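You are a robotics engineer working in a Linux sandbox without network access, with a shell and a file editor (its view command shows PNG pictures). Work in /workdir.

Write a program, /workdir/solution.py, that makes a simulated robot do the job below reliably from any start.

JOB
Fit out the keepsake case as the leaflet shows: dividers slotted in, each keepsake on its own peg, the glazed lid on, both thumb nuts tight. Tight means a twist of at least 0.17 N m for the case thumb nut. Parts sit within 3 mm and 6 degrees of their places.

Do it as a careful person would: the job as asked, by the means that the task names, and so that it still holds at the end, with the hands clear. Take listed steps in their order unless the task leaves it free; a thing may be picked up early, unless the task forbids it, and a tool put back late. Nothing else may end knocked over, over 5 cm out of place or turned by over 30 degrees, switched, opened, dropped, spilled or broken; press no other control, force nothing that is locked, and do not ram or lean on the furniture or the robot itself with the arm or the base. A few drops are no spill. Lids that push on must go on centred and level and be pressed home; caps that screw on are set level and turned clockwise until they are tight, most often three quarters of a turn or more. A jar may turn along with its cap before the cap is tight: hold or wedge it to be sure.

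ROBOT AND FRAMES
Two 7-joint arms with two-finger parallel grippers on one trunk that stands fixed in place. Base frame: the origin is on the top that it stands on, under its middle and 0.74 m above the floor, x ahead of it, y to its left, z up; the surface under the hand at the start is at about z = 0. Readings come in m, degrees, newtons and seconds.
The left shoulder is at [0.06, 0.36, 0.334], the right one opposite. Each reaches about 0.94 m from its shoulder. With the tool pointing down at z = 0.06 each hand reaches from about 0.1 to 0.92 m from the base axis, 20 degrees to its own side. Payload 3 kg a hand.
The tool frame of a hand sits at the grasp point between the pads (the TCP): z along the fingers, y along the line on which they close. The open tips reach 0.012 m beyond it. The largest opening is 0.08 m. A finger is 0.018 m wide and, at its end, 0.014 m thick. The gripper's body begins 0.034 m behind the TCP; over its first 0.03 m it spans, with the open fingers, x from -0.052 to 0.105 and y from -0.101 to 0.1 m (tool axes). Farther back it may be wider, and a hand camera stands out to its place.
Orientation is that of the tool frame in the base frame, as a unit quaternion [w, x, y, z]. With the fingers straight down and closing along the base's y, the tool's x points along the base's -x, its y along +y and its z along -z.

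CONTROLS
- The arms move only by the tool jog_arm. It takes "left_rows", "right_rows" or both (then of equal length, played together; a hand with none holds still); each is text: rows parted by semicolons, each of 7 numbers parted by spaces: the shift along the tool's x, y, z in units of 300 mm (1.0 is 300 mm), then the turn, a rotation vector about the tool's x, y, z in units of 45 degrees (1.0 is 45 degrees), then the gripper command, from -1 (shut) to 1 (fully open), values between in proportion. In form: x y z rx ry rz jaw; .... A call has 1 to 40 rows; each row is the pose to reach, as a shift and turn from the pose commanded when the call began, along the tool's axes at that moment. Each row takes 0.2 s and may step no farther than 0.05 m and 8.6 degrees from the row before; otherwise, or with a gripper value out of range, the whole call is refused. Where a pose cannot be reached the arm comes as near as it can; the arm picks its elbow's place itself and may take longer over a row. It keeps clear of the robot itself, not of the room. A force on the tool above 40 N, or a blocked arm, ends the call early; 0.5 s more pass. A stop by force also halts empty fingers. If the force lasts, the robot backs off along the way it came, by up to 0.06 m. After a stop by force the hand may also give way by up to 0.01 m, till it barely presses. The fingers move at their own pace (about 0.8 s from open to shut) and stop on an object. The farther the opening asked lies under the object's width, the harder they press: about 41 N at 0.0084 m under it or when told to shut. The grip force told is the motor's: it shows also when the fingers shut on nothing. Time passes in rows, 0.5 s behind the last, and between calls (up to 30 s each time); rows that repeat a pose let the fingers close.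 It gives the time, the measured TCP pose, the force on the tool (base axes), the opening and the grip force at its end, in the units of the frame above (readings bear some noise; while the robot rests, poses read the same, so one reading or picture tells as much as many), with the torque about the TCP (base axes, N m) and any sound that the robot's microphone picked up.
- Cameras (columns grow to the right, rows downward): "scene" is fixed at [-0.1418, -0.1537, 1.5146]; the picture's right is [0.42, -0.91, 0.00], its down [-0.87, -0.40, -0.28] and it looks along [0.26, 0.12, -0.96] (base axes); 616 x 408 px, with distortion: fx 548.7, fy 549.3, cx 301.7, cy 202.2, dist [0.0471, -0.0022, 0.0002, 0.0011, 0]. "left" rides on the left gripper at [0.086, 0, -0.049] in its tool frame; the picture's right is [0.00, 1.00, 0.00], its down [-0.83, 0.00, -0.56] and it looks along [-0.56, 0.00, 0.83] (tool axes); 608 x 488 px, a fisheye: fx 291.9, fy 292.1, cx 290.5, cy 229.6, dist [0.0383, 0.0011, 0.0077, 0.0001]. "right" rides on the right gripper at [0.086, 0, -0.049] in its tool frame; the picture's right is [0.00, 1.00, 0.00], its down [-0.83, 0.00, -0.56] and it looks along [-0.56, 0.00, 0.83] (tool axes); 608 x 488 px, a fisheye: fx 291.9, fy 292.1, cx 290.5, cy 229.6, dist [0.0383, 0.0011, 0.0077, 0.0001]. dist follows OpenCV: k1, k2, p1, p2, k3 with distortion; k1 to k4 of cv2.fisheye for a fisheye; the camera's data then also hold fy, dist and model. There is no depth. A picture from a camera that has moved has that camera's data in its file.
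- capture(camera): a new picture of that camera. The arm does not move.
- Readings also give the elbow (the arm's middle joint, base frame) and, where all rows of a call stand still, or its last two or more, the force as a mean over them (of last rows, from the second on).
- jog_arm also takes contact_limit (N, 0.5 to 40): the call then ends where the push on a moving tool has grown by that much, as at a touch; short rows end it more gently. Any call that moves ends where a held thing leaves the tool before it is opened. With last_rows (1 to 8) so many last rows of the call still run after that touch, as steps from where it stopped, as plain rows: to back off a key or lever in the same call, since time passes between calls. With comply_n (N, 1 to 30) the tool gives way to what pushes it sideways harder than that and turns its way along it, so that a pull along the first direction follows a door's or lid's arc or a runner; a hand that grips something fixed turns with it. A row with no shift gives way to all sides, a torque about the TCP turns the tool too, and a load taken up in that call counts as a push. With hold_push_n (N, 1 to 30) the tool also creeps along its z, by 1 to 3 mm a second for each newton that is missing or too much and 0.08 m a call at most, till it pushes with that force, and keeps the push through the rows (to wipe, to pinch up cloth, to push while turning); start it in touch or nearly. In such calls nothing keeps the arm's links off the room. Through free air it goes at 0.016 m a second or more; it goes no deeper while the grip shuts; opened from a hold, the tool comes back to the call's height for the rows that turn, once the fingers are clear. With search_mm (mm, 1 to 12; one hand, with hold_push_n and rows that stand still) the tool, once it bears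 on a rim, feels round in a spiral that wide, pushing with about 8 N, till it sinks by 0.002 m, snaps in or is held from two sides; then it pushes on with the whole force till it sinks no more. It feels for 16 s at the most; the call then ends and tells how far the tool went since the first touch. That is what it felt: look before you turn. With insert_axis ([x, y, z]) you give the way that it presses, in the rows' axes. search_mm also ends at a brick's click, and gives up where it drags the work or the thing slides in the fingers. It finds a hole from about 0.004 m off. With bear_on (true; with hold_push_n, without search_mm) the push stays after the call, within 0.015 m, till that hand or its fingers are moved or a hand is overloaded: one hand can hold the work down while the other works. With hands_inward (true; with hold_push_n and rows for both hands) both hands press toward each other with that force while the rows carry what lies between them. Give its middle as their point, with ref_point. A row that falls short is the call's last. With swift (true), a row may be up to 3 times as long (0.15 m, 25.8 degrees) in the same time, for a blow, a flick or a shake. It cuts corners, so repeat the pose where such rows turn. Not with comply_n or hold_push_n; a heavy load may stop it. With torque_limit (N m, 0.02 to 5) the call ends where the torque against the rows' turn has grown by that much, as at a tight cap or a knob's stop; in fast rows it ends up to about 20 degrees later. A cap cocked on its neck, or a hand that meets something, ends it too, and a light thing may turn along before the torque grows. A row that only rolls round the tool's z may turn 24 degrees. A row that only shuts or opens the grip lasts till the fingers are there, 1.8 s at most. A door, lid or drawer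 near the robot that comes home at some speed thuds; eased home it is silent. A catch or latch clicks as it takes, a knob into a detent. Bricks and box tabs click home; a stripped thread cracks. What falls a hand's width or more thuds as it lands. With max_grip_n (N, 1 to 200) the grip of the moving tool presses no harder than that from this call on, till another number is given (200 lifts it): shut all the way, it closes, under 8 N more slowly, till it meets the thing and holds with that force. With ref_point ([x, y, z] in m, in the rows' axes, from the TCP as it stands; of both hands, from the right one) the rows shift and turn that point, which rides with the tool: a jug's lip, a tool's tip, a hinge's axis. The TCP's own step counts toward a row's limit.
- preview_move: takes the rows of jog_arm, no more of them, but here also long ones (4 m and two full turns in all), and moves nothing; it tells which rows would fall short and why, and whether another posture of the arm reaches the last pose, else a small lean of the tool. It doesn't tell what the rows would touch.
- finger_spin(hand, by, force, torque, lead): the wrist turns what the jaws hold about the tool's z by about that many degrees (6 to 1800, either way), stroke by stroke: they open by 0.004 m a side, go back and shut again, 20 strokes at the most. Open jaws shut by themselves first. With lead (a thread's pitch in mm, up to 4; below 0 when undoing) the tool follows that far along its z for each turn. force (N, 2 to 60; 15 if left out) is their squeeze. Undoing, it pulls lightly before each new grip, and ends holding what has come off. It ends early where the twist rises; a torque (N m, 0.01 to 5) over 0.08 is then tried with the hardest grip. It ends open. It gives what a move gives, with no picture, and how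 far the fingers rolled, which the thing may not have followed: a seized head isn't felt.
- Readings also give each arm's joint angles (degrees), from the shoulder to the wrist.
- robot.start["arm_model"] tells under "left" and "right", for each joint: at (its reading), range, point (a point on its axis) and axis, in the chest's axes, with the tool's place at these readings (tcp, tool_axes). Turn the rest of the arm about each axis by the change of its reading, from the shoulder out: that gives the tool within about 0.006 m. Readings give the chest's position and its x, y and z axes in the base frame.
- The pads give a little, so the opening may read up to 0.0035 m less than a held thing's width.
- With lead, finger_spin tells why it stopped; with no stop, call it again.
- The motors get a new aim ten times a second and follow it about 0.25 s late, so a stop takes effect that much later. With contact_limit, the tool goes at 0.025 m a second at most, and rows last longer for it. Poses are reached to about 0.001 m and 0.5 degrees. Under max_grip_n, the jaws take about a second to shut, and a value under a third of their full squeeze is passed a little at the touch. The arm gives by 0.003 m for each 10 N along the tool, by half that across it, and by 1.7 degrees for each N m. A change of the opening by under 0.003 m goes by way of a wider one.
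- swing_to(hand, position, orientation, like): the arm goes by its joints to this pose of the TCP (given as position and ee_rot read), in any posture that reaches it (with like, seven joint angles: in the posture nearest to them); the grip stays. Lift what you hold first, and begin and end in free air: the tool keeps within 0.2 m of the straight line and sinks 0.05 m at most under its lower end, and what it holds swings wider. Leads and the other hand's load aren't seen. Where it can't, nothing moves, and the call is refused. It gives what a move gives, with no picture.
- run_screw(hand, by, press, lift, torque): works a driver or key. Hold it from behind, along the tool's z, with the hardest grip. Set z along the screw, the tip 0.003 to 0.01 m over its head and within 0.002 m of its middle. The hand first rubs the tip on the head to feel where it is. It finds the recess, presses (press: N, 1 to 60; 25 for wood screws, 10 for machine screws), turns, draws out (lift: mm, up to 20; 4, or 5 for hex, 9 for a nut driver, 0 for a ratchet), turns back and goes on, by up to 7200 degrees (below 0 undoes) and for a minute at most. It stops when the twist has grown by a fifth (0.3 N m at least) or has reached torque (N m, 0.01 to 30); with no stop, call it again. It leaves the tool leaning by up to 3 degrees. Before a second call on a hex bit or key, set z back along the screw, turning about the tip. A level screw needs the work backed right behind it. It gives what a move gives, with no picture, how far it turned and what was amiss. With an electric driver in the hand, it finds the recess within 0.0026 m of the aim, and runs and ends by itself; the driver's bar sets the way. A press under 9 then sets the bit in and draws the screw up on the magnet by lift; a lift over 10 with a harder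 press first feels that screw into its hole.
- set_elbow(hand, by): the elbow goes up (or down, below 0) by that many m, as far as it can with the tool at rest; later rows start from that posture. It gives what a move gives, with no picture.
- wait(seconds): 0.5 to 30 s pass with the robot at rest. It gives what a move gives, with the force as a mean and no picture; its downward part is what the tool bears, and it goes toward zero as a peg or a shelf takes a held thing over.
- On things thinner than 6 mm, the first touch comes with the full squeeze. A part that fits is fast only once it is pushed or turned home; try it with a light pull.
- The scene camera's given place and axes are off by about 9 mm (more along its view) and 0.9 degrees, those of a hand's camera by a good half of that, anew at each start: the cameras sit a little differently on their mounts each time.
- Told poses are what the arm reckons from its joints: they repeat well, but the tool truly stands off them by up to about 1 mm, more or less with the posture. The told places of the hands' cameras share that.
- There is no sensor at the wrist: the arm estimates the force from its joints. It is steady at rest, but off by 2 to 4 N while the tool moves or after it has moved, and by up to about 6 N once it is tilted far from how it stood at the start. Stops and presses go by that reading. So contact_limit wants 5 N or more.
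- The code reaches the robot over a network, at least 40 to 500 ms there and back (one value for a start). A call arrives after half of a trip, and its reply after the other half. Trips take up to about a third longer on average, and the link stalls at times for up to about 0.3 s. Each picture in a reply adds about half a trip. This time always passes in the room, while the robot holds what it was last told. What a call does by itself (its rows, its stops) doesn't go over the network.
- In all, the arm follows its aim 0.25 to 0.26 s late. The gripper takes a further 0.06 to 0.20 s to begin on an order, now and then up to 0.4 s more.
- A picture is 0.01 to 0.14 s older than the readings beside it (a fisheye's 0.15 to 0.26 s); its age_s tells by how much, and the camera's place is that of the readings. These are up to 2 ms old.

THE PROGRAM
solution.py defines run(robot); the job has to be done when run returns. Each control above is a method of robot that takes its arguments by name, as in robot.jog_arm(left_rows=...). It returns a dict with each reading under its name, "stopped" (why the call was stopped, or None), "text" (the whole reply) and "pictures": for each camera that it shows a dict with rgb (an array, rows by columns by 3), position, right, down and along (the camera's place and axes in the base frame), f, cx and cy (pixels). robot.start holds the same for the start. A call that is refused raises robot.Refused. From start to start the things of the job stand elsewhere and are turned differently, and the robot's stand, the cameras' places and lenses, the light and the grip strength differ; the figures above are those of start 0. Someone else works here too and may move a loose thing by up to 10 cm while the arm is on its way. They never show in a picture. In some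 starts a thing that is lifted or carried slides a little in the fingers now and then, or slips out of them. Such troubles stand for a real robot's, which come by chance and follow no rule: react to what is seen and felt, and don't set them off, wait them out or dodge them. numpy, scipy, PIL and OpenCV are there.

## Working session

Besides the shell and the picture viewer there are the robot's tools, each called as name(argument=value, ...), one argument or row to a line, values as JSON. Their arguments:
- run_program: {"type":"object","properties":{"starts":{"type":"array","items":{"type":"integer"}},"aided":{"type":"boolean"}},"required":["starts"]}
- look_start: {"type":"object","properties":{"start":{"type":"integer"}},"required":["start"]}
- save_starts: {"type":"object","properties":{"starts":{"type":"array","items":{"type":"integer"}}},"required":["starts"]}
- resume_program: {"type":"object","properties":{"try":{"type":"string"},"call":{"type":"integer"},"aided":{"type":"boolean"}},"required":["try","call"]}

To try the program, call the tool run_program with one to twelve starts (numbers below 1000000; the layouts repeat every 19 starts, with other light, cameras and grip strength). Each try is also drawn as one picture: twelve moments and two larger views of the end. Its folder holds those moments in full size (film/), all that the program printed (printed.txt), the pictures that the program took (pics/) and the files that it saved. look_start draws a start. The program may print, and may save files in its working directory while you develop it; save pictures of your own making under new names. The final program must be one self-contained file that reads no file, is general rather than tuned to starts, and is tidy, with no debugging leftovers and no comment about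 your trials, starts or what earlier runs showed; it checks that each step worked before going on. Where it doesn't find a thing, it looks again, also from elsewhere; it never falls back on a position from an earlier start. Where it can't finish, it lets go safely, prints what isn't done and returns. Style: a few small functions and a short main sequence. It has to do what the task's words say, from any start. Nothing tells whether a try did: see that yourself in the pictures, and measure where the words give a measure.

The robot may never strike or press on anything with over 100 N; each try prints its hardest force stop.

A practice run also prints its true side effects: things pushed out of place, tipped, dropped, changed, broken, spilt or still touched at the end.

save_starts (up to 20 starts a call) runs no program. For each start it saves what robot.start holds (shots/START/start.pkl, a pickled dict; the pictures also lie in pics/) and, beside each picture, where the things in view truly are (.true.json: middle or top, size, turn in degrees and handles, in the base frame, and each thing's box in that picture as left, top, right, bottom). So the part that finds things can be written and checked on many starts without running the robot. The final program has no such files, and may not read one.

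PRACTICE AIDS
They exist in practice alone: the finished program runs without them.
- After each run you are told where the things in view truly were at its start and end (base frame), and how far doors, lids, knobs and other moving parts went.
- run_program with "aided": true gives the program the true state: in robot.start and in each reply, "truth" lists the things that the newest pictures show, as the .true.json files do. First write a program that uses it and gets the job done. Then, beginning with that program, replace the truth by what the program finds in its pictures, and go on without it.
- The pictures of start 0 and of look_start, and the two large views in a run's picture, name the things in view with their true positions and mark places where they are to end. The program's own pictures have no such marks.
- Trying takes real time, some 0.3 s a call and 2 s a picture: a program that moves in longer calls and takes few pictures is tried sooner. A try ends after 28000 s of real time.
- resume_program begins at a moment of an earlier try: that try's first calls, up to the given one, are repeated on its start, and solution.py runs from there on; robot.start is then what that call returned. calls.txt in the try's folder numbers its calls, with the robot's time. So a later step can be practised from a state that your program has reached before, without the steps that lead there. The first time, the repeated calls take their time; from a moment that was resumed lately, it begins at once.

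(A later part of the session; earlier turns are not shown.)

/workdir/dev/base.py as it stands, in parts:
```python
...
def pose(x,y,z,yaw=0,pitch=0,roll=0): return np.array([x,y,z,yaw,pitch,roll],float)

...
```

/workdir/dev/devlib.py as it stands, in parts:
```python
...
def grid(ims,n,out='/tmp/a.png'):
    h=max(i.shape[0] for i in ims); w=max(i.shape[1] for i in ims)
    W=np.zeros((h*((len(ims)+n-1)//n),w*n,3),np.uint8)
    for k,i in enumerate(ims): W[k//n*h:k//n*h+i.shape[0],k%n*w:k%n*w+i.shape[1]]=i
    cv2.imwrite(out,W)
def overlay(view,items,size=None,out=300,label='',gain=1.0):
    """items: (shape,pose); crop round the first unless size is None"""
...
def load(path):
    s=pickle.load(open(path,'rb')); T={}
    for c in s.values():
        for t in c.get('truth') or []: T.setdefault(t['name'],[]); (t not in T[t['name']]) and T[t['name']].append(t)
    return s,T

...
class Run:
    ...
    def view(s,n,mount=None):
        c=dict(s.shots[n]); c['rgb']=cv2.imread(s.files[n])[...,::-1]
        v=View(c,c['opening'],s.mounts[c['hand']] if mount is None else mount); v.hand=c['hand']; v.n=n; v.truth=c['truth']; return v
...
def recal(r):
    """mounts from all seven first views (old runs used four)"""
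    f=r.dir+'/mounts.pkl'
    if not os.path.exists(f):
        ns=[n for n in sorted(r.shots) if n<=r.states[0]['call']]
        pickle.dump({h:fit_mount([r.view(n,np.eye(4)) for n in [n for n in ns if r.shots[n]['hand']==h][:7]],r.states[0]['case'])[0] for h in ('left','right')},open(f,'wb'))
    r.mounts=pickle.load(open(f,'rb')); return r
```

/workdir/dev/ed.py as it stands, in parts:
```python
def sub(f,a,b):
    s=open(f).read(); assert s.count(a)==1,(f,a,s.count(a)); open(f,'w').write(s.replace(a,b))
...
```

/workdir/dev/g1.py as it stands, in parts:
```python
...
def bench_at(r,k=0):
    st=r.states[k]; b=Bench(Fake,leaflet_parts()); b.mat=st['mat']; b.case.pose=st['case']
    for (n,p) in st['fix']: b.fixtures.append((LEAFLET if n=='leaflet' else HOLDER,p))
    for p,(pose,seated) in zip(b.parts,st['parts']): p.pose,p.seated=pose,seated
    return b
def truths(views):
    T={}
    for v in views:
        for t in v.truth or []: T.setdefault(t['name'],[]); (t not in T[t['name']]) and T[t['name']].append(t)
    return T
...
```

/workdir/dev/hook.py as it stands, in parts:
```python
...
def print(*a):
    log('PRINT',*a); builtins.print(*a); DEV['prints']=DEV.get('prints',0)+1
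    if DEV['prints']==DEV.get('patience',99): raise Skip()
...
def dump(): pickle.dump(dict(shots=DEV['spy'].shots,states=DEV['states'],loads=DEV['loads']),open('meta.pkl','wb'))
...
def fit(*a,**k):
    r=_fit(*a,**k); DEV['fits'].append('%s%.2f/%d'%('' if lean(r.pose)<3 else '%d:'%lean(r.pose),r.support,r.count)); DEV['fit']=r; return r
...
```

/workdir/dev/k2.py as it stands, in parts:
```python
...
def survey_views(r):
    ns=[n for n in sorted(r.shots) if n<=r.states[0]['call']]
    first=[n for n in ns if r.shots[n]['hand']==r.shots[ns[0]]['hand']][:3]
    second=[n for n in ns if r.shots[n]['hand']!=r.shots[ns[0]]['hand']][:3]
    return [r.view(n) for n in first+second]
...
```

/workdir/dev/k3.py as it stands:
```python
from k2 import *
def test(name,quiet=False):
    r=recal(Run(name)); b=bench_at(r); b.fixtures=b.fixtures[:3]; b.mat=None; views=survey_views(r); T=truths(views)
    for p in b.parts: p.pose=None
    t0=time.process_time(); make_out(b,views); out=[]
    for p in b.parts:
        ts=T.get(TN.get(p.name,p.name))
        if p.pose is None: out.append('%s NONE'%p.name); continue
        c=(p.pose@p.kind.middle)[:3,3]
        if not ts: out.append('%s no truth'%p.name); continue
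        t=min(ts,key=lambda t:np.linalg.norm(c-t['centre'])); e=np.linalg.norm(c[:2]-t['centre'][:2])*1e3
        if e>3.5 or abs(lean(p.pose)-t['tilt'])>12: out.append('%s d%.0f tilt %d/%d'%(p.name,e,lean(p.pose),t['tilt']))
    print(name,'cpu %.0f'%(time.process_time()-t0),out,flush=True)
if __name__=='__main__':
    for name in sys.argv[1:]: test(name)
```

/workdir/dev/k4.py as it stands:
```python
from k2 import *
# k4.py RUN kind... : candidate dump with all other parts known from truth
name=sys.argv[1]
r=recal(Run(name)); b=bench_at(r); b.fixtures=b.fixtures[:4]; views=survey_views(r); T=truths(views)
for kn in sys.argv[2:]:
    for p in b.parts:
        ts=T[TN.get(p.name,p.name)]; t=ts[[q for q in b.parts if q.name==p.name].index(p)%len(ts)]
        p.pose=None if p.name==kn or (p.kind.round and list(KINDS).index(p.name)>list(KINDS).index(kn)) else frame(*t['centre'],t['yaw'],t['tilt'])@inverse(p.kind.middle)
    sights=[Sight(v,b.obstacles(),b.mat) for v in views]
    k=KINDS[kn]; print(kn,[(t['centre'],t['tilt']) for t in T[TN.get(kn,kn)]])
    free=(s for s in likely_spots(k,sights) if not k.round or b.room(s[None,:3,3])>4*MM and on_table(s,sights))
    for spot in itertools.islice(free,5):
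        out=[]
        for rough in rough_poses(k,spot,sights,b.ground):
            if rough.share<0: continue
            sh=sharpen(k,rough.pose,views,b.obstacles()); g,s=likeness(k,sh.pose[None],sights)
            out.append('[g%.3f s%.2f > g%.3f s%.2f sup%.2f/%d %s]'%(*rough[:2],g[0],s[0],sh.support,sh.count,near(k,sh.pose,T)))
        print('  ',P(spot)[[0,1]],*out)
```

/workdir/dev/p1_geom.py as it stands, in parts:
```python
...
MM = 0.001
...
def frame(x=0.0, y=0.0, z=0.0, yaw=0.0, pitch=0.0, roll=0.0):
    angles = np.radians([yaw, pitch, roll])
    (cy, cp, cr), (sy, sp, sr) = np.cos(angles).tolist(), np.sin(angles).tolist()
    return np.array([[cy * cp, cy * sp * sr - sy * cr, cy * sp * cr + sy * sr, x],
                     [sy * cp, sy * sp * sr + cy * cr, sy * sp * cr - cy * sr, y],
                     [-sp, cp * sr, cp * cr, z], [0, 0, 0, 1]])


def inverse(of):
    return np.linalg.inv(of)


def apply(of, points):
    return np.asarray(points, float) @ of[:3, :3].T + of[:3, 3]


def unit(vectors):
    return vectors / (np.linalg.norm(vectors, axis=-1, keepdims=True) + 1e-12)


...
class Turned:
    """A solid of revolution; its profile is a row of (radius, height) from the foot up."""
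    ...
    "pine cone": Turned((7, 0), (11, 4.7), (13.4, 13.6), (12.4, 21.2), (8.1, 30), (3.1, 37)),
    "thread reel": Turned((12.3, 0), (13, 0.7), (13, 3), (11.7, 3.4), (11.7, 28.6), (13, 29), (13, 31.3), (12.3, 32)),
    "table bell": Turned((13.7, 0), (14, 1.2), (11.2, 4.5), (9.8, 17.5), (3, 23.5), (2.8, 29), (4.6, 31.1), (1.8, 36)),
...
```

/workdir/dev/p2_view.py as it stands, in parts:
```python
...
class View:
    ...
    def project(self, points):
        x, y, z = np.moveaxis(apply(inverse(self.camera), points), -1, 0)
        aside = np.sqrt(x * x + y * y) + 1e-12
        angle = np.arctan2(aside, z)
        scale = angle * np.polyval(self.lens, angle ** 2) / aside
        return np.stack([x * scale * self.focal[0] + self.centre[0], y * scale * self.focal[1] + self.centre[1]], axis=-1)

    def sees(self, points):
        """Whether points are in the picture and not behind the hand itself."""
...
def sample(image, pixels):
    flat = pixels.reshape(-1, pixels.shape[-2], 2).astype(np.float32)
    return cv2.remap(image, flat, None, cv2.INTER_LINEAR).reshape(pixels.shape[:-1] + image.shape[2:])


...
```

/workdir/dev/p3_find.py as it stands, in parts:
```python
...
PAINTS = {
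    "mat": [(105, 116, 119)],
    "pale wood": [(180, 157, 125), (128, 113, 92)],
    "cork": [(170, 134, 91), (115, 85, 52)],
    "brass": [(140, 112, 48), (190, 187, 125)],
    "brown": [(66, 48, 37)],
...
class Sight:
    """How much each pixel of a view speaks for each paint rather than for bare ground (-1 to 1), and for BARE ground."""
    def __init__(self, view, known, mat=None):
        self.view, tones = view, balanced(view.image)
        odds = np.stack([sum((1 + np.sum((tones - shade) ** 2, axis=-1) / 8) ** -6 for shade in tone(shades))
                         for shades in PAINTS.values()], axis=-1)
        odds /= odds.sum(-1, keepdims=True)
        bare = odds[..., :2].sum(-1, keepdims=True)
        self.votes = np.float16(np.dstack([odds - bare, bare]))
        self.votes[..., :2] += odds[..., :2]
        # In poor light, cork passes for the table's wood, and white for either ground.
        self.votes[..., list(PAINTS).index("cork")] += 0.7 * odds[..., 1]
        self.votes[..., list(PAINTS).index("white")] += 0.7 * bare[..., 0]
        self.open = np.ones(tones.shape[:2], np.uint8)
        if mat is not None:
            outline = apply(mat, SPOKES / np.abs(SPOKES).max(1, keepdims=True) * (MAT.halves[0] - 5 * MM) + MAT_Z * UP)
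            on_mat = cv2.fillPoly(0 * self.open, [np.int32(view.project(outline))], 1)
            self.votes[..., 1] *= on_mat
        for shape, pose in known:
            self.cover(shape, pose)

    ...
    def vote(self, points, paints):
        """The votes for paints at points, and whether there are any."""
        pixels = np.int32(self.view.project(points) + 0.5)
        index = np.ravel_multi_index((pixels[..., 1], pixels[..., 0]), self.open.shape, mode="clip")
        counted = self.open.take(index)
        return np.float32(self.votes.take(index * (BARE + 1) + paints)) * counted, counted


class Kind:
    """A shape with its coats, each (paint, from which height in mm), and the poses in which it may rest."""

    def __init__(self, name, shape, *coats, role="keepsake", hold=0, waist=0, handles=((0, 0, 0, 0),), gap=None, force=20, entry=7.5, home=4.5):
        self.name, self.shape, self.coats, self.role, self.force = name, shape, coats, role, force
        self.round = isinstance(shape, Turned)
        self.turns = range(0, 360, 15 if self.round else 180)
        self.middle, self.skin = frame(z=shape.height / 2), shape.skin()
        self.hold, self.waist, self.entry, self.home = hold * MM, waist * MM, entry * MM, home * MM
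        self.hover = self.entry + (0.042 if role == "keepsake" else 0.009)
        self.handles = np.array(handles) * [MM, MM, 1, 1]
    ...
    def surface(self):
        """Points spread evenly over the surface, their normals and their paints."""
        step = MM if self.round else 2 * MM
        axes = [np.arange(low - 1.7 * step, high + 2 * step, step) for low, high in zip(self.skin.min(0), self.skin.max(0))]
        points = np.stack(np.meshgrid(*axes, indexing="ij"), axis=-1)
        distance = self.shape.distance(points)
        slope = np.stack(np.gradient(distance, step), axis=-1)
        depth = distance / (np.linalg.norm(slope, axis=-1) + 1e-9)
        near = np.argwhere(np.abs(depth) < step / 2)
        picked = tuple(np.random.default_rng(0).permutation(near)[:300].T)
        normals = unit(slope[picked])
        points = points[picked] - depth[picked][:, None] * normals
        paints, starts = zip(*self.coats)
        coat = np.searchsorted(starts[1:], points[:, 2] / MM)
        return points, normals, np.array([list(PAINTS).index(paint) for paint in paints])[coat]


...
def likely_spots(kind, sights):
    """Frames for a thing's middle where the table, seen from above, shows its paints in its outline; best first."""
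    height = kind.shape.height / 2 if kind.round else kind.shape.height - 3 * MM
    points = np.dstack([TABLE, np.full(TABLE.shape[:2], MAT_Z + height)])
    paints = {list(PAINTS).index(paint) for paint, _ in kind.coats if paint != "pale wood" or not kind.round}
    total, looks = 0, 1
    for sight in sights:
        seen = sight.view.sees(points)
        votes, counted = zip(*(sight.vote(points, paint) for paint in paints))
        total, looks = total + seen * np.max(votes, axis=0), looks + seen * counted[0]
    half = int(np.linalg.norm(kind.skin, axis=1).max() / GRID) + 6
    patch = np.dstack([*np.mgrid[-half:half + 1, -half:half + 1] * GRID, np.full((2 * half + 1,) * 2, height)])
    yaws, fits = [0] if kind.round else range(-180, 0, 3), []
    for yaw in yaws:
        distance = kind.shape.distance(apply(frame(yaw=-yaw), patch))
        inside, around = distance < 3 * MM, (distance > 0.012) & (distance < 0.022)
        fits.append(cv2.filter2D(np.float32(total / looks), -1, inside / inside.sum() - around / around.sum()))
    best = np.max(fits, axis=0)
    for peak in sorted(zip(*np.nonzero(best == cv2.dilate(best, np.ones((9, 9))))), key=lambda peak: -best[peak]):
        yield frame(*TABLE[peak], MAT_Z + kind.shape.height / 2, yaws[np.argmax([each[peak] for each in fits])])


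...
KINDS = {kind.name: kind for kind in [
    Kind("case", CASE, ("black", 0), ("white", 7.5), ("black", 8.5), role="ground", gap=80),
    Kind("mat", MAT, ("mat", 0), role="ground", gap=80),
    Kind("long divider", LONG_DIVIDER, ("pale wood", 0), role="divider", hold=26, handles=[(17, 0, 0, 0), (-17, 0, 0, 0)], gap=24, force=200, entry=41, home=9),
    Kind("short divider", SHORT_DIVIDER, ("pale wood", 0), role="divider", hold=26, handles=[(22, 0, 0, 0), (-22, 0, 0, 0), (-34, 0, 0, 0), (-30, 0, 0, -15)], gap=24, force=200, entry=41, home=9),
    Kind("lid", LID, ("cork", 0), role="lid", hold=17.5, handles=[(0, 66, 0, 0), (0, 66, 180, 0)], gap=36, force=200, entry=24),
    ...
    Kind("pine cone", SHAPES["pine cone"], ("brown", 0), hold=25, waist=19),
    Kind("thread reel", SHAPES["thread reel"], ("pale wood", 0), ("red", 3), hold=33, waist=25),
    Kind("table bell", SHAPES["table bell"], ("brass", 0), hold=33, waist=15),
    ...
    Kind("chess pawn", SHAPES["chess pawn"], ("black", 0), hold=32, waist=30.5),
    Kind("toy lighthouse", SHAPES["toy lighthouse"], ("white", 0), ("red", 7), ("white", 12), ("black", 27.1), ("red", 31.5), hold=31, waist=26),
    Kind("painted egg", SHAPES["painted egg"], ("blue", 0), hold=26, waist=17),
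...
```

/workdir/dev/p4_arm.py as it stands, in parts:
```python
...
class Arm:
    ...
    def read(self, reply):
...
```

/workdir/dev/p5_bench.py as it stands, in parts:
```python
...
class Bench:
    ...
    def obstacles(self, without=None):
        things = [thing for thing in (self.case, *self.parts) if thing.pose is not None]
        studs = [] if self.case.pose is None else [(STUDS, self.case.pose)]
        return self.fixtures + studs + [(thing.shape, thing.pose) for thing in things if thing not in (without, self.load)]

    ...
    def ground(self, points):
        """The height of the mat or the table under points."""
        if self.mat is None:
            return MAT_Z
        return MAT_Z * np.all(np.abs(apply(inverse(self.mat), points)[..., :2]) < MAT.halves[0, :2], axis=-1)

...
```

```bash
cd /workdir/dev; export OMP_NUM_THREADS=1 OPENBLAS_NUM_THREADS=1; cat k2.py; cat k6.py; cat ed.py; ls ../runs | tr '\n' ' '
```

```text
from g1 import *
def survey_views(r):
    ns=[n for n in sorted(r.shots) if n<=r.states[0]['call']]
    first=[n for n in ns if r.shots[n]['hand']==r.shots[ns[0]]['hand']][:3]
    second=[n for n in ns if r.shots[n]['hand']!=r.shots[ns[0]]['hand']][:3]
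    return [r.view(n) for n in first+second]
TN={'case':'keepsake case','lid':'glazed case lid','thumb nut':'case thumb nut'}
def near(kind,pose,T):
    c=(pose@kind.middle)[:3,3]; best=min(((np.linalg.norm(c[:2]-t['centre'][:2]),n,t) for n,ts in T.items() for t in ts if 'board' not in n and 'leaflet' not in n),key=lambda x:x[0]+1e-4*(x[1]!=TN.get(kind.name,kind.name)))
    return '%s d%.0f tilt %d/%d'%(best[1][-9:],best[0]*1e3,lean(pose),best[2]['tilt'])
if __name__=='__main__':
  for name,kinds in (('022_start22',['table bell','thumb nut']),('022_start24',['thumb nut']),('022_start25',['thumb nut'])):
    r=Run(name); b=bench_at(r); b.fixtures=b.fixtures[:4]; views=survey_views(r); T=truths(views)
    for p in b.parts: p.pose=None
    sights=[Sight(v,b.obstacles(),b.mat) for v in views]
    for kn in kinds:
      k=KINDS[kn]
      free=(s for s in likely_spots(k,sights) if not k.round or b.room(s[None,:3,3])>4*MM)
      for spot in itertools.islice(free,4 if k.round else 6):
        out=[]
        for rough in rough_poses(k,spot,sights,b.ground):
            if rough.share<0: continue
            sh=sharpen(k,rough.pose,views,b.obstacles()); g,s=likeness(k,sh.pose[None],sights)
            out.append('[g%.3f s%.2f > g%.3f s%.2f sup%.2f %s]'%(*rough[:2],g[0],s[0],sh.support,near(k,sh.pose,T)))
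        print(name[4:],kn,P(spot)[[0,1]],*out)
from k2 import *
want=sys.argv[1:]; ims={k:[] for k in want}
for name in ['022_start%d'%i for i in (18,20,22,23,24,26,27,28)]+['021_start%d'%i for i in (0,4,7)]:
    r=recal(Run(name)); got={k:[] for k in want}
    for n,c in r.shots.items():
        for t in c['truth'] or []:
            if t['name'] in want and t['tilt']<2 and t['centre'][2]<.03:
                d=np.array(t['centre'])-c['position']
                if np.linalg.norm(d)<.17: got[t['name']].append((d[2]/np.linalg.norm(d),n,t))
    for kn in want:
        for _,n,t in sorted(got[kn],key=lambda x:-x[0])[:1]:
            v=r.view(n); k=KINDS[kn]; pose=frame(*t['centre'])@inverse(k.middle); f=fit(k.shape,pose,[v],(2,2,.3),.01)
            if not v.sees(apply(pose,k.skin)).all(): continue
            rings=Assembly(*[(Block((0,0,.01,.01,0,.01)),frame())])
            im=overlay(v,[(k.shape,f.pose)],0.06,300,'%s %.2f'%(name[9:],f.support),1.3)
            # unrolled colour by height on the side that faces the camera
            e=unit((v.camera[:3,3]-f.pose[:3,3])*[1,1,0]); hs=np.arange(39.9,0,-.133)*MM; an=np.linspace(-1,1,60)
            dirs=np.array([frame(yaw=np.degrees(a))[:3,:3]@e for a in an])
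            pts=f.pose[:3,3]+k.shape.radius_at(hs)[:,None,None]*dirs[None]+hs[:,None,None]*UP
            strip=np.ascontiguousarray(np.uint8(sample(v.image,v.project(pts)))[...,::-1])
            for h in range(0,40,5): cv2.putText(strip,str(h),(0,int(300-h/.133)),0,.35,(0,255,0),1)
            ims[kn].append(np.hstack([im[:300,:300],strip[:im.shape[0]]]) if im.shape[0]==300 else np.hstack([cv2.resize(im,(300,300)),strip]))
grid([i for k in want for i in (ims[k]+[np.zeros((300,360,3),np.uint8)]*5)[:5]],5)
def sub(f,a,b):
    s=open(f).read(); assert s.count(a)==1,(f,a,s.count(a)); open(f,'w').write(s.replace(a,b))
def fn(f,name,text,indent=''):
    """replace def name in file f by text ('' deletes)"""
    import re
    s=open(f).read(); m=re.search(r'^%sdef %s\(.*?(?=\n\n%s%s\S|\Z)'%(indent,name,'' if indent else '\n',indent) if not indent else r'^%sdef %s\(.*?(?=\n\n    def |\n\n    @|\n\n\n|\Z)'%(indent,name),s,re.S|re.M); assert m,(f,name)
    end=m.end()
    if not text:
        while s[end:end+1]=='\n': end+=1
    open(f,'w').write(s[:m.start()]+text.strip('\n')+('\n' if end==len(s) and text else '')+s[end:])
002_start0 003_start0 004_start0 005_start16 006_start0 007_start1 007_start4 008_start0 009_start0 010_start0 011_start0 012_start0 013_start0 014_start0 015_start0 016_start0 017_start0 017_start4 017_start6 018_start0 019_start0 020_start0 021_start0 021_start1 021_start4 021_start6 021_start7 022_start18 022_start20 022_start22 022_start23 022_start24 022_start25 022_start26 022_start27 022_start28 023_start0 023_start1 023_start4 023_start6 023_start7 024_start0 024_start1 024_start4 
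```

```bash
cd /workdir/dev; export OMP_NUM_THREADS=1 OPENBLAS_NUM_THREADS=1; time python k4.py 022_start18 'toy lighthouse'
```

```text
toy lighthouse [([0.254, -0.384, 0.019], 0)]
   [ 256. -380.] [g0.041 s0.22 > g0.036 s0.19 sup0.85/595 ighthouse d1 tilt 0/0] [g0.012 s0.06 > g0.001 s0.00 sup0.69/658 ighthouse d3 tilt 88/0] [g0.015 s0.07 > g0.005 s0.02 sup0.69/537 ighthouse d7 tilt 98/0] [g0.014 s0.07 > g-0.004 s-0.02 sup0.76/514 ighthouse d1 tilt 176/0]
   [560. 236.] [g0.056 s0.32 > g0.055 s0.32 sup0.54/365  case lid d225 tilt 0/0] [g0.112 s0.55 > g0.110 s0.56 sup0.64/373  case lid d230 tilt 88/0] [g0.073 s0.37 > g0.063 s0.31 sup0.66/507  case lid d223 tilt 98/0] [g0.094 s0.51 > g0.102 s0.59 sup0.69/333  case lid d229 tilt 168/0]
   [628. 628.] [g0.042 s0.28 > g0.044 s0.29 sup0.58/173  case lid d426 tilt 0/0] [g0.083 s0.57 > g0.079 s0.55 sup0.69/128  case lid d437 tilt 81/0] [g0.056 s0.40 > g0.054 s0.38 sup0.70/171  case lid d430 tilt 111/0] [g0.078 s0.51 > g0.076 s0.50 sup0.38/173  case lid d446 tilt 178/0]
   [ 68. 620.] [g0.046 s0.29 > g0.050 s0.32 sup0.61/195  case lid d436 tilt 0/0] [g0.080 s0.53 > g0.079 s0.53 sup0.52/143  case lid d440 tilt 86/0] [g0.051 s0.38 > g0.052 s0.39 sup0.62/225  case lid d431 tilt 105/0] [g0.066 s0.42 > g0.066 s0.41 sup0.65/222  case lid d424 tilt 177/0]
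   [716. 296.] [g0.009 s0.05 > g0.007 s0.04 sup0.14/330  case lid d399 tilt 0/0] [g0.032 s0.17 > g0.031 s0.16 sup0.34/309  case lid d405 tilt 93/0] [g0.018 s0.10 > g0.017 s0.10 sup0.36/360  case lid d386 tilt 104/0] [g0.036 s0.20 > g0.018 s0.10 sup0.41/272  case lid d374 tilt 177/0]
real	0m7.086s
user	0m6.883s
sys	0m0.196s
```

```bash
cd /workdir/dev; export OMP_NUM_THREADS=1 OPENBLAS_NUM_THREADS=1; cat devlib.py | head -70; cat g1.py | head -40; cat > k7.py <<'EOF'
from k2 import *
name,kn=sys.argv[1:3]
r=recal(Run(name)); b=bench_at(r); b.fixtures=b.fixtures[:4]; views=survey_views(r); T=truths(views)
k=KINDS[kn]; t=T[kn][0]; pose=frame(*t['centre'],t['yaw'],t['tilt'])@inverse(k.middle)
for p in b.parts: p.pose=None
sights=[Sight(v,b.obstacles(),b.mat) for v in views]
ims=[]
pts,nr,pa=k.surface
for s in sights:
    v=s.view; w=apply(pose,pts); seen=v.sees(w)
    if not seen.any(): continue
    f=np.maximum(0,(nr@pose[:3,:3].T)@unit(v.camera[:3,3]-pose[:3,3]))*seen
    votes,c=s.vote(w,pa)
    col=sample(v.image,v.project(w)[None])[0]
    print([ (list(PAINTS)[q], round(float((f*votes)[pa==q].sum()/f[pa==q].sum()),2), round(float(f[pa==q].sum())), (f[pa==q]@col[pa==q]/f[pa==q].sum()).round().tolist()) for q in set(pa)])
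    ims.append(overlay(v,[(k.shape,pose)],0.09,300,'',1.0))
for c in [(0.56,.236,.02),(.628,.628,.02),(.068,.62,.02)]:
  for v in views:
    if v.sees(np.array([c])).all(): ims.append(overlay(v,[(k.shape,frame(*c)@inverse(k.middle))],0.15,300,str(c),1.0)); break
grid(ims,4)
EOF
python k7.py 022_start18 'toy lighthouse'
```

```text
import pickle, glob, sys, time, json, os
D=os.path.dirname(os.path.abspath(__file__))
for f in sorted(glob.glob(D+'/p[0-9]_*.py')): exec(compile(open(f).read(),f,'exec'))
np.set_printoptions(precision=4,suppress=True,linewidth=200)
def grid(ims,n,out='/tmp/a.png'):
    h=max(i.shape[0] for i in ims); w=max(i.shape[1] for i in ims)
    W=np.zeros((h*((len(ims)+n-1)//n),w*n,3),np.uint8)
    for k,i in enumerate(ims): W[k//n*h:k//n*h+i.shape[0],k%n*w:k%n*w+i.shape[1]]=i
    cv2.imwrite(out,W)
def overlay(view,items,size=None,out=300,label='',gain=1.0):
    """items: (shape,pose); crop round the first unless size is None"""
    pts=[view.project(apply(p,edge_scan(s,p,view)[0])) for s,p in items]
    if size is None: o=np.zeros(2); sc=out/608; w,h=608,488
    else:
        s,p=items[0]; c=apply(p,[0,0,getattr(s,'height',0.02)/2]); w=h=size/np.linalg.norm(c-view.camera[:3,3])*300; o=view.project(c)-w/2; sc=out/w
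    im=cv2.warpAffine(view.image[...,::-1],np.array([[sc,0,-o[0]*sc],[0,sc,-o[1]*sc]]),(int(w*sc),int(h*sc)),flags=cv2.INTER_CUBIC)
    im=(255*(np.clip(im,0,255)/255)**(1/gain)).astype(np.uint8)
    for q,col in zip(pts,itertools.cycle([(0,255,0),(0,0,255),(255,255,0)])):
        for p in q: cv2.circle(im,tuple(np.round((p-o)*sc*16).astype(int)),12,col,-1,cv2.LINE_AA,4)
    im=np.ascontiguousarray(im[::-1,::-1]); cv2.putText(im,label,(3,13),0,.45,(0,255,255),1); return im
def P(T): return np.r_[T[:3,3]*1000,Rotation.from_matrix(T[:3,:3]).as_euler('ZYX',degrees=True)].round(2)
def true_pose(t): return frame(*t['centre'][:2],t['foot_top_z'][0],t['yaw'])
def load(path):
    s=pickle.load(open(path,'rb')); T={}
    for c in s.values():
        for t in c.get('truth') or []: T.setdefault(t['name'],[]); (t not in T[t['name']]) and T[t['name']].append(t)
    return s,T

def loadrun(run):
    d=pickle.load(open(f'{D}/../runs/{run}/shots.pkl','rb'))
    for c in d['shots'].values(): c['rgb']=cv2.imdecode(c['rgb'],1)
    return d

class Run:
    def __init__(s,name,tail=False):
        s.dir=f'{D}/../runs/{name}'; m=pickle.load(open(s.dir+'/meta.pkl','rb')); s.shots=m['shots']; s.states=m['states']
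        s.files=dict(zip(sorted(s.shots),sorted((f for f in glob.glob(s.dir+'/pics/*.png') if not os.path.basename(f).startswith('000')),key=lambda f:int(os.path.basename(f).split('_')[0]))[(-len(s.shots) if tail else 0):] ))
        s.mounts=dict(zip(('left','right'),s.states[-1]['mounts'])) if s.states else {}
    def view(s,n,mount=None):
        c=dict(s.shots[n]); c['rgb']=cv2.imread(s.files[n])[...,::-1]
        v=View(c,c['opening'],s.mounts[c['hand']] if mount is None else mount); v.hand=c['hand']; v.n=n; v.truth=c['truth']; return v
def lines(view,segs,col=(0,255,0),sc=1):
    im=cv2.resize(np.uint8(view.image[...,::-1]),None,fx=sc,fy=sc,interpolation=cv2.INTER_CUBIC)
    for a,b in segs:
        p=np.linspace(a,b,40); q=view.project(p); ok=np.linalg.norm((q-view.centre)/view.focal,axis=1)<1.1
        for u in q[ok]: cv2.circle(im,tuple(np.round((u*sc+(sc-1)/2)*16).astype(int)),14,col,-1,cv2.LINE_AA,4)
    return np.ascontiguousarray(im[::-1,::-1])
def recal(r):
    """mounts from all seven first views (old runs used four)"""
    f=r.dir+'/mounts.pkl'
    if not os.path.exists(f):
        ns=[n for n in sorted(r.shots) if n<=r.states[0]['call']]
        pickle.dump({h:fit_mount([r.view(n,np.eye(4)) for n in [n for n in ns if r.shots[n]['hand']==h][:7]],r.states[0]['case'])[0] for h in ('left','right')},open(f,'wb'))
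    r.mounts=pickle.load(open(f,'rb')); return r
from devlib import *
from f2 import Fake
from f1 import err
def bench_at(r,k=0):
    st=r.states[k]; b=Bench(Fake,leaflet_parts()); b.mat=st['mat']; b.case.pose=st['case']
    for (n,p) in st['fix']: b.fixtures.append((LEAFLET if n=='leaflet' else HOLDER,p))
    for p,(pose,seated) in zip(b.parts,st['parts']): p.pose,p.seated=pose,seated
    return b
def truths(views):
    T={}
    for v in views:
        for t in v.truth or []: T.setdefault(t['name'],[]); (t not in T[t['name']]) and T[t['name']].append(t)
    return T
if __name__=='__main__':
  for name in ('017_start0','017_start4','017_start6'):
    r=Run(name); b=bench_at(r); b.fixtures=b.fixtures[:4]
    views=[r.view(n) for n in (8,12,16,33,37,41)]; T=truths(views)
    for p in b.parts: p.pose=None
    sights=[Sight(v,b.obstacles(),b.mat) for v in views]
    for kn in ('long divider','short divider'):
      k=KINDS[kn]
      for spot in itertools.islice(likely_spots(k,sights),5):
        rough=rough_poses(k,spot,sights,b.ground)[0]; sh=sharpen(k,rough.pose,views,b.obstacles())
        g,s=likeness(k,sh.pose[None],sights)
        print(name,kn,P(spot)[[0,1,3]],'rough %.3f %.2f'%rough[:2],err(k,rough.pose,T),'| sharp %.2f gain %.3f %.2f'%(sh.support,g[0],s[0]),err(k,sh.pose,T))
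[('black', -0.0, 5, [154.0, 95.0, 97.0]), ('white', 0.15, 41, [166.0, 157.0, 151.0]), ('red', 0.62, 20, [169.0, 106.0, 100.0])]
[('black', -0.01, 6, [135.0, 95.0, 98.0]), ('white', -0.04, 42, [140.0, 129.0, 121.0]), ('red', 0.4, 21, [142.0, 89.0, 82.0])]
[('black', -0.06, 6, [117.0, 90.0, 91.0]), ('white', -0.04, 47, [137.0, 127.0, 118.0]), ('red', 0.31, 20, [135.0, 92.0, 84.0])]
[('black', -0.01, 6, [134.0, 94.0, 98.0]), ('white', -0.06, 45, [157.0, 147.0, 139.0]), ('red', 0.23, 21, [161.0, 114.0, 106.0])]
```

View /tmp/a.png

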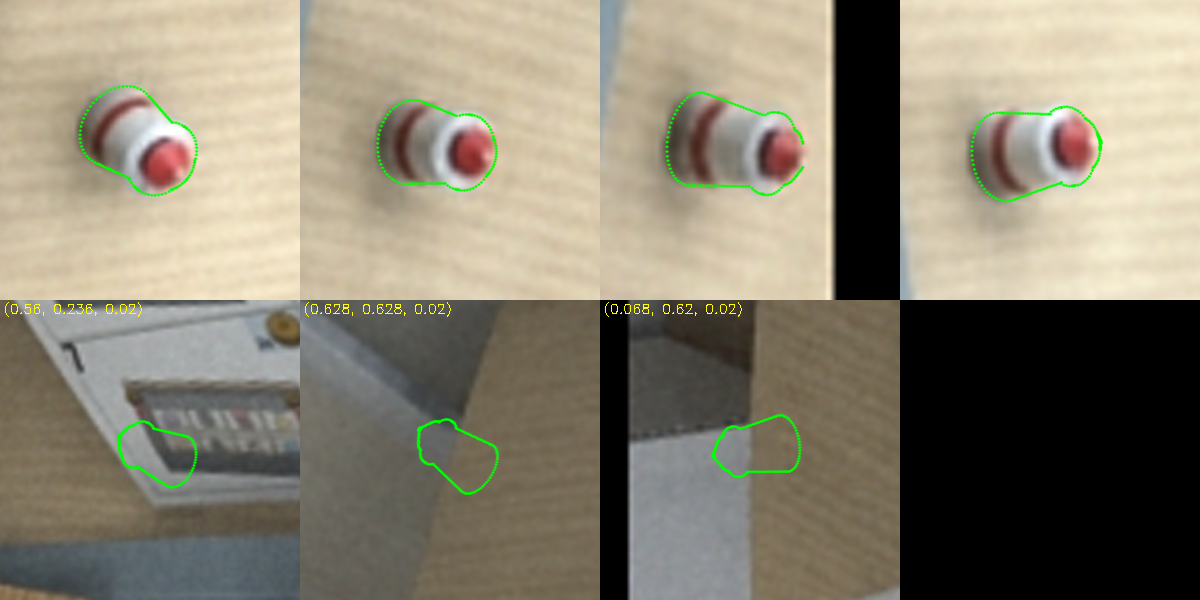

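```bash
cd /workdir/dev; export OMP_NUM_THREADS=1 OPENBLAS_NUM_THREADS=1; mkdir -p bak/025; cp p[0-9]_*.py bak/025/; python - <<'EOF'
from ed import *
f='p3_find.py'
sub(f,'''        # In poor light, cork passes for the table's wood, and white for either ground.
        self.votes[..., list(PAINTS).index("cork")] += 0.7 * odds[..., 1]
        self.votes[..., list(PAINTS).index("white")] += 0.7 * bare[..., 0]
''','''        # In poor light, cork passes for the table's wood.
        self.votes[..., list(PAINTS).index("cork")] += 0.7 * odds[..., 1]
''')
sub(f,'''    """A shape with its coats, each (paint, from which height in mm), and the poses in which it may rest."""
''','''    """A shape with its telling coats, each (paint, from and to which height in mm), and the way to handle it."""
''')
sub(f,'''        near = np.argwhere(np.abs(depth) < step / 2)
        picked = tuple(np.random.default_rng(0).permutation(near)[:300].T)
        normals = unit(slope[picked])
        points = points[picked] - depth[picked][:, None] * normals
        paints, starts = zip(*self.coats)
        coat = np.searchsorted(starts[1:], points[:, 2] / MM)
        return points, normals, np.array([list(PAINTS).index(paint) for paint in paints])[coat]
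''','''        near = np.abs(depth) < step / 2
        normals = unit(slope[near])
        points, paints = points[near] - depth[near][:, None] * normals, np.full(len(normals), -1)
        for paint, *span in self.coats:
            low, high = span or (-np.inf, np.inf)
            paints[(low < points[:, 2] / MM) & (points[:, 2] / MM < high)] = list(PAINTS).index(paint)
        picked = np.random.default_rng(0).permutation(np.flatnonzero(paints >= 0))[:300]
        return points[picked], normals[picked], paints[picked]
''')
sub(f,'''    paints = {list(PAINTS).index(paint) for paint, _ in kind.coats if paint != "pale wood" or not kind.round}
''','')
sub(f,'for paint in paints))\n        total','for paint in set(kind.surface[2])))\n        total')
s=open(f).read()
s=s.replace('("black", 0), ("white", 7.5), ("black", 8.5)','("black",), ("white", 7.5, 8.5)')
s=s.replace('("pale wood", 0), ("red", 3)','("red", 3.4, 28.6), ("red", 31.8, 33)')
s=s.replace('("white", 0), ("red", 7), ("white", 12), ("black", 27.1), ("red", 31.5)','("red", 8, 13), ("red", 31.5, 39)')
import re
s=re.sub(r'\(("[a-z ]+"), 0\)',r'(\1,)',s)
open(f,'w').write(s)
sub('p1_geom.py','Turned((12.3, 0), (13, 0.7), (13, 3), (11.7, 3.4), (11.7, 28.6), (13, 29), (13, 31.3), (12.3, 32))','Turned((11.9, 0), (12.6, 0.7), (12.6, 3), (11.3, 3.4), (11.3, 28.6), (12.6, 29), (12.6, 31.3), (11.9, 32))')
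EOF
tail -18 p3_find.py; (python k4.py 022_start18 'toy lighthouse' 'thread reel' &  python k4.py 021_start4 'toy lighthouse' 'thread reel' > /tmp/o2; wait; cat /tmp/o2)
```

```text
STUB = Kind("stub", Block((0, 0, 14, 4, 8, 26)), ("pale wood",), gap=24)
KINDS = {kind.name: kind for kind in [
    Kind("case", CASE, ("black",), ("white", 7.5, 8.5), role="ground", gap=80),
    Kind("mat", MAT, ("mat",), role="ground", gap=80),
    Kind("long divider", LONG_DIVIDER, ("pale wood",), role="divider", hold=26, handles=[(17, 0, 0, 0), (-17, 0, 0, 0)], gap=24, force=200, entry=41, home=9),
    Kind("short divider", SHORT_DIVIDER, ("pale wood",), role="divider", hold=26, handles=[(22, 0, 0, 0), (-22, 0, 0, 0), (-34, 0, 0, 0), (-30, 0, 0, -15)], gap=24, force=200, entry=41, home=9),
    Kind("lid", LID, ("cork",), role="lid", hold=17.5, handles=[(0, 66, 0, 0), (0, 66, 180, 0)], gap=36, force=200, entry=24),
    Kind("urchin shell", SHAPES["urchin shell"], ("violet",), hold=22, waist=10),
    Kind("pine cone", SHAPES["pine cone"], ("brown",), hold=25, waist=19),
    Kind("thread reel", SHAPES["thread reel"], ("red", 3.4, 28.6), ("red", 31.8, 33), hold=33, waist=25),
    Kind("table bell", SHAPES["table bell"], ("brass",), hold=33, waist=15),
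    Kind("bottle cork", SHAPES["bottle cork"], ("cork",), hold=33, waist=25),
    Kind("chess pawn", SHAPES["chess pawn"], ("black",), hold=32, waist=30.5),
    Kind("toy lighthouse", SHAPES["toy lighthouse"], ("red", 8, 13), ("red", 31.5, 39), hold=31, waist=26),
    Kind("painted egg", SHAPES["painted egg"], ("blue",), hold=26, waist=17),
    Kind("thumb nut", SHAPES["thumb nut"], ("brass",), role="nut", hold=15.5, waist=7.5, force=40, entry=8, home=10),
]}
toy lighthouse [([0.254, -0.384, 0.019], 0)]
   [ 256. -380.] [g0.149 s0.50 > g0.147 s0.50 sup0.86/601 ighthouse d1 tilt 0/0] [g0.041 s0.41 > g0.015 s0.16 sup0.69/575 ighthouse d9 tilt 96/0] [g0.035 s0.13 > g-0.026 s-0.10 sup0.70/703 ighthouse d2 tilt 99/0] [g0.058 s0.56 > g0.039 s0.35 sup0.69/557 ighthouse d2 tilt 175/0]
   [ 220. -156.]
   [ 108. -172.]
   [ 104. -104.]
   [612. 304.]
thread reel [([0.503, -0.171, 0.025], 0)]
   [ 500. -168.] [g0.181 s0.80 > g0.173 s0.77 sup0.70/608 read reel d0 tilt 0/0] [g0.154 s0.70 > g0.137 s0.62 sup0.57/753 read reel d5 tilt 89/0] [g0.151 s0.64 > g0.113 s0.48 sup0.48/737 read reel d5 tilt 97/0] [g0.112 s0.79 > g0.102 s0.84 sup0.73/581 read reel d1 tilt 173/0] [g0.190 s0.82 > g0.169 s0.77 sup0.76/537 read reel d1 tilt 7/0]
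   [ 256. -384.] [g0.037 s0.28 > g0.029 s0.23 sup0.61/494 ighthouse d7 tilt 108/0] [g0.005 s0.03 > g0.000 s0.00 sup0.56/533 ighthouse d17 tilt 178/0]
   [ 220. -156.]
   [ 100. -108.]
   [ 108. -172.]
toy lighthouse [([0.29, -0.268, 0.011], 92)]
   [ 292. -256.] [g0.083 s0.74 > g0.077 s0.75 sup0.78/730 ighthouse d2 tilt 99/92] [g0.029 s0.36 > g0.025 s0.29 sup0.56/686 ighthouse d2 tilt 176/92]
   [136. -12.] [g0.000 s0.00 > g-0.009 s-0.21 sup0.53/640 hess pawn d2 tilt 88/99] [g0.000 s0.00 > g-0.007 s-0.15 sup0.56/458 hess pawn d11 tilt 177/99]
   [ 376. -256.]
   [ 104. -104.]
   [ 96. 148.]
thread reel [([0.609, -0.151, 0.016], 0)]
   [ 604. -152.] [g0.182 s0.77 > g0.171 s0.73 sup0.70/537 read reel d2 tilt 0/0] [g0.145 s0.68 > g0.127 s0.59 sup0.59/584 read reel d4 tilt 92/0] [g0.134 s0.63 > g0.081 s0.39 sup0.56/554 read reel d3 tilt 90/0] [g0.123 s0.84 > g0.105 s0.87 sup0.87/463 read reel d2 tilt 170/0]
   [ 292. -260.] [g0.016 s0.11 > g0.000 s0.00 sup0.61/679 ighthouse d13 tilt 100/92] [g0.014 s0.09 > g0.014 s0.10 sup0.51/626 ighthouse d6 tilt 175/92]
   [ 376. -256.]
   [ 100. -108.]
   [ 268. -184.]
```

```bash
cd /workdir/dev; export OMP_NUM_THREADS=1 OPENBLAS_NUM_THREADS=1; cat > k8.py <<'EOF'
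from k2 import *
kn=sys.argv[1]; ims=[]; k=KINDS[kn]; data=[]
for name in ['022_start%d'%i for i in (18,20,22,23,24,26,27,28)]+['021_start%d'%i for i in (0,4,7)]:
    r=recal(Run(name)); got=[]
    for n,c in r.shots.items():
        for t in c['truth'] or []:
            if t['name']==kn and t['tilt']<2 and t['centre'][2]<.03:
                d=np.array(t['centre'])-c['position']
                if np.linalg.norm(d)<.17: got.append((np.linalg.norm(d),n,t))
    for _,n,t in sorted(got,key=lambda x:x[0])[:2]:
        v=r.view(n); pose=frame(*t['centre'])@inverse(k.middle)
        if v.sees(apply(pose,k.skin)).mean()<.8: continue
        f=fit(k.shape,pose,[v],(2,2,.3),.01); data.append((v,f.pose))
        ims.append(overlay(v,[(k.shape,f.pose)],0.055,400,'%s %.2f'%(name[9:],f.support),1.3))
pickle.dump(data,open('/tmp/close_%s.pkl'%kn.split()[-1],'wb'))
print(len(ims),t); grid(ims[:6],3)
EOF
python k8.py 'thread reel'
```

```text
10 {'name': 'keepsake project board', 'centre': [0.347, 0.215, 0.01], 'size': [0.7, 0.35, 0.019], 'yaw': -90.0, 'tilt': 0, 'foot_top_z': [0.0, 0.019]}
```

View /tmp/a.png

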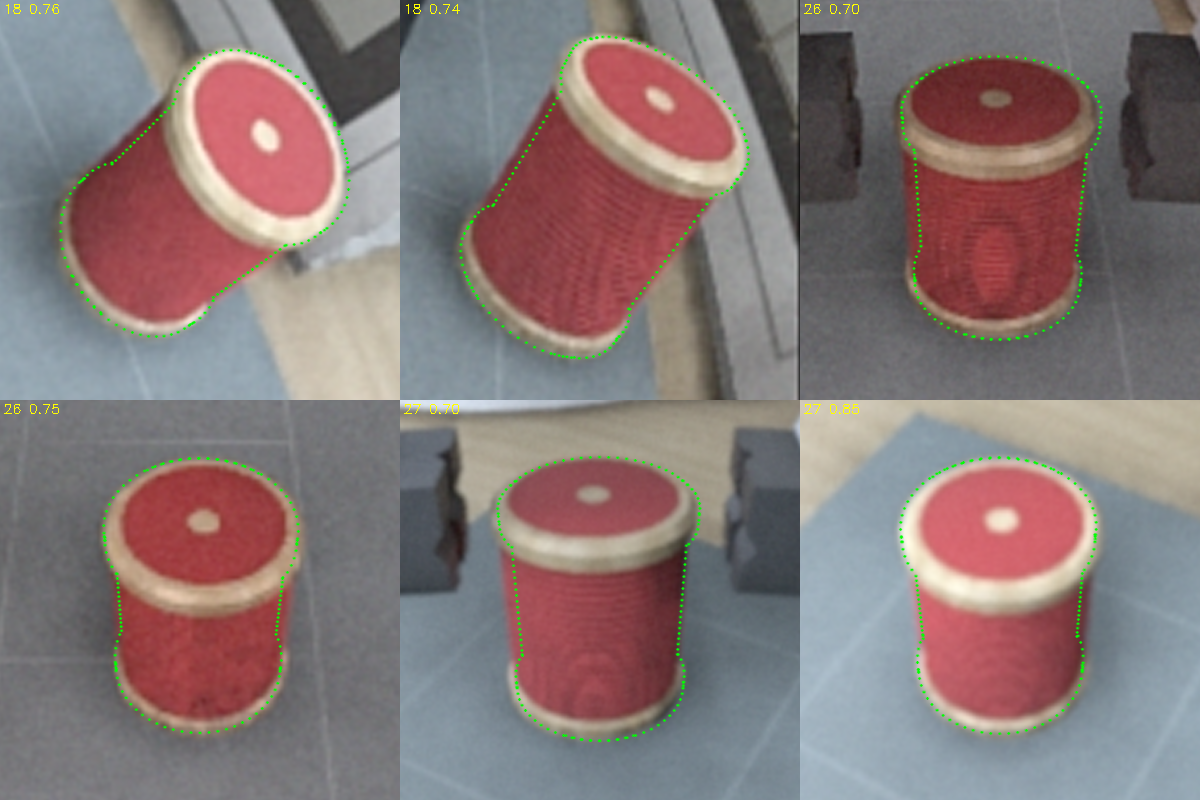

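```bash
cd /workdir/dev; export OMP_NUM_THREADS=1 OPENBLAS_NUM_THREADS=1; cat > k9.py <<'EOF'
from k2 import *
data=pickle.load(open('/tmp/close_reel.pkl','rb'))
def shape(rb,rf,c,h): return Turned((rf-c,0),(rf,h),(rf,3),(rb,3.3),(rb,28.7),(rf,29),(rf,32-h),(rf-c,32))
def score(p):
    s=shape(*p); return np.mean([fit(s,pose,[v],(1,1,.3),.01,(2,1)).support for v,pose in data])
p=np.array([12.5,13,1.3,1.3]); best=score(p); print(p,best)
for step in (.4,.2):
  for it in range(2):
    for i in range(4):
        for d in (-step,step):
            q=p.copy(); q[i]+=d; s=score(q)
            if s>best: p,best=q,s
    print(p,best,flush=True)
for s in [Turned((11.6,0),(12.8,1.4),(12.8,30.6),(11.6,32)),Turned((11.3,0),(12.7,1.4),(12.7,30.6),(11.3,32)),Turned((11.3,0),(13,1.8),(13,30.2),(11.3,32))]:
    print(np.mean([fit(s,pose,[v],(1,1,.3),.01,(2,1)).support for v,pose in data]))
EOF
time python k9.py
```

```text
[12.5 13.   1.3  1.3] 0.8004274990657227
[12.1 13.   1.7  1.3] 0.8670382879324444
[12.1 13.   1.7  1.3] 0.8670382879324444
[12.1 12.8  1.5  1.3] 0.8861963695459444
[12.1 12.8  1.5  1.3] 0.8861963695459444
0.7197039344082203
0.7576483675614744
0.6600932664332935
real	0m12.944s
user	0m11.656s
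sys	0m1.263s
```

```bash
cd /workdir/dev; export OMP_NUM_THREADS=1 OPENBLAS_NUM_THREADS=1; python - <<'EOF'
from ed import *
sub('p1_geom.py','Turned((11.9, 0), (12.6, 0.7), (12.6, 3), (11.3, 3.4), (11.3, 28.6), (12.6, 29), (12.6, 31.3), (11.9, 32))','Turned((11.3, 0), (12.8, 1.3), (12.8, 3), (12.1, 3.3), (12.1, 28.7), (12.8, 29), (12.8, 30.7), (11.3, 32))')
EOF
R="022_start18 022_start20 022_start22 022_start23 022_start24 022_start25 022_start26 022_start27 022_start28 021_start0 021_start1 021_start4 021_start6 021_start7"
echo $R | tr ' ' '\n' | xargs -P2 -n7 python k3.py
```

```text
022_start18 cpu 45 []
022_start27 cpu 50 []
022_start20 cpu 42 []
022_start28 cpu 49 []
022_start22 cpu 42 []
021_start0 cpu 48 []
022_start23 cpu 35 []
021_start1 cpu 37 ['urchin shell d2 tilt 23/0']
022_start24 cpu 41 ['thumb nut d1 tilt 0/24']
021_start4 cpu 39 []
022_start25 cpu 42 []
021_start6 cpu 35 ['chess pawn d400 tilt 89/0']
022_start26 cpu 37 ['thread reel d4 tilt 94/90']
021_start7 cpu 42 []
```

```bash
cd /workdir/dev; export OMP_NUM_THREADS=1 OPENBLAS_NUM_THREADS=1; python k4.py 021_start6 'chess pawn'; python k7.py 021_start6 'chess pawn'
```

```text
chess pawn [([0.58, -0.03, 0.019], 0)]
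   [572. -32.] [g0.050 s0.22 > g0.041 s0.18 sup0.92/479 hess pawn d1 tilt 0/0] [g0.045 s0.21 > g0.040 s0.20 sup0.64/526 hess pawn d11 tilt 96/0] [g0.024 s0.11 > g0.011 s0.05 sup0.54/568 hess pawn d5 tilt 86/0] [g0.049 s0.26 > g0.026 s0.13 sup0.54/506 hess pawn d5 tilt 169/0]
   [ 80. -36.]
   [120. 152.]
   [476. 352.] [g0.071 s0.47 > g0.056 s0.63 sup0.52/81 sake case d151 tilt 0/0] [g0.092 s0.69 > g0.085 s0.68 sup0.49/200 sake case d154 tilt 93/0] [g0.084 s0.66 > g0.078 s0.67 sup0.52/201 sake case d157 tilt 90/0] [g0.053 s0.47 > g0.049 s0.44 sup0.48/145 sake case d151 tilt 178/0]
   [ 288. -136.]
[('black', 0.19, 86, [66.0, 62.0, 59.0])]
[('black', 0.15, 82, [56.0, 52.0, 49.0])]
[('black', 0.11, 58, [59.0, 54.0, 50.0])]
[('black', -0.04, 82, [112.0, 106.0, 100.0])]
[('black', 0.33, 52, [50.0, 46.0, 42.0])]
```

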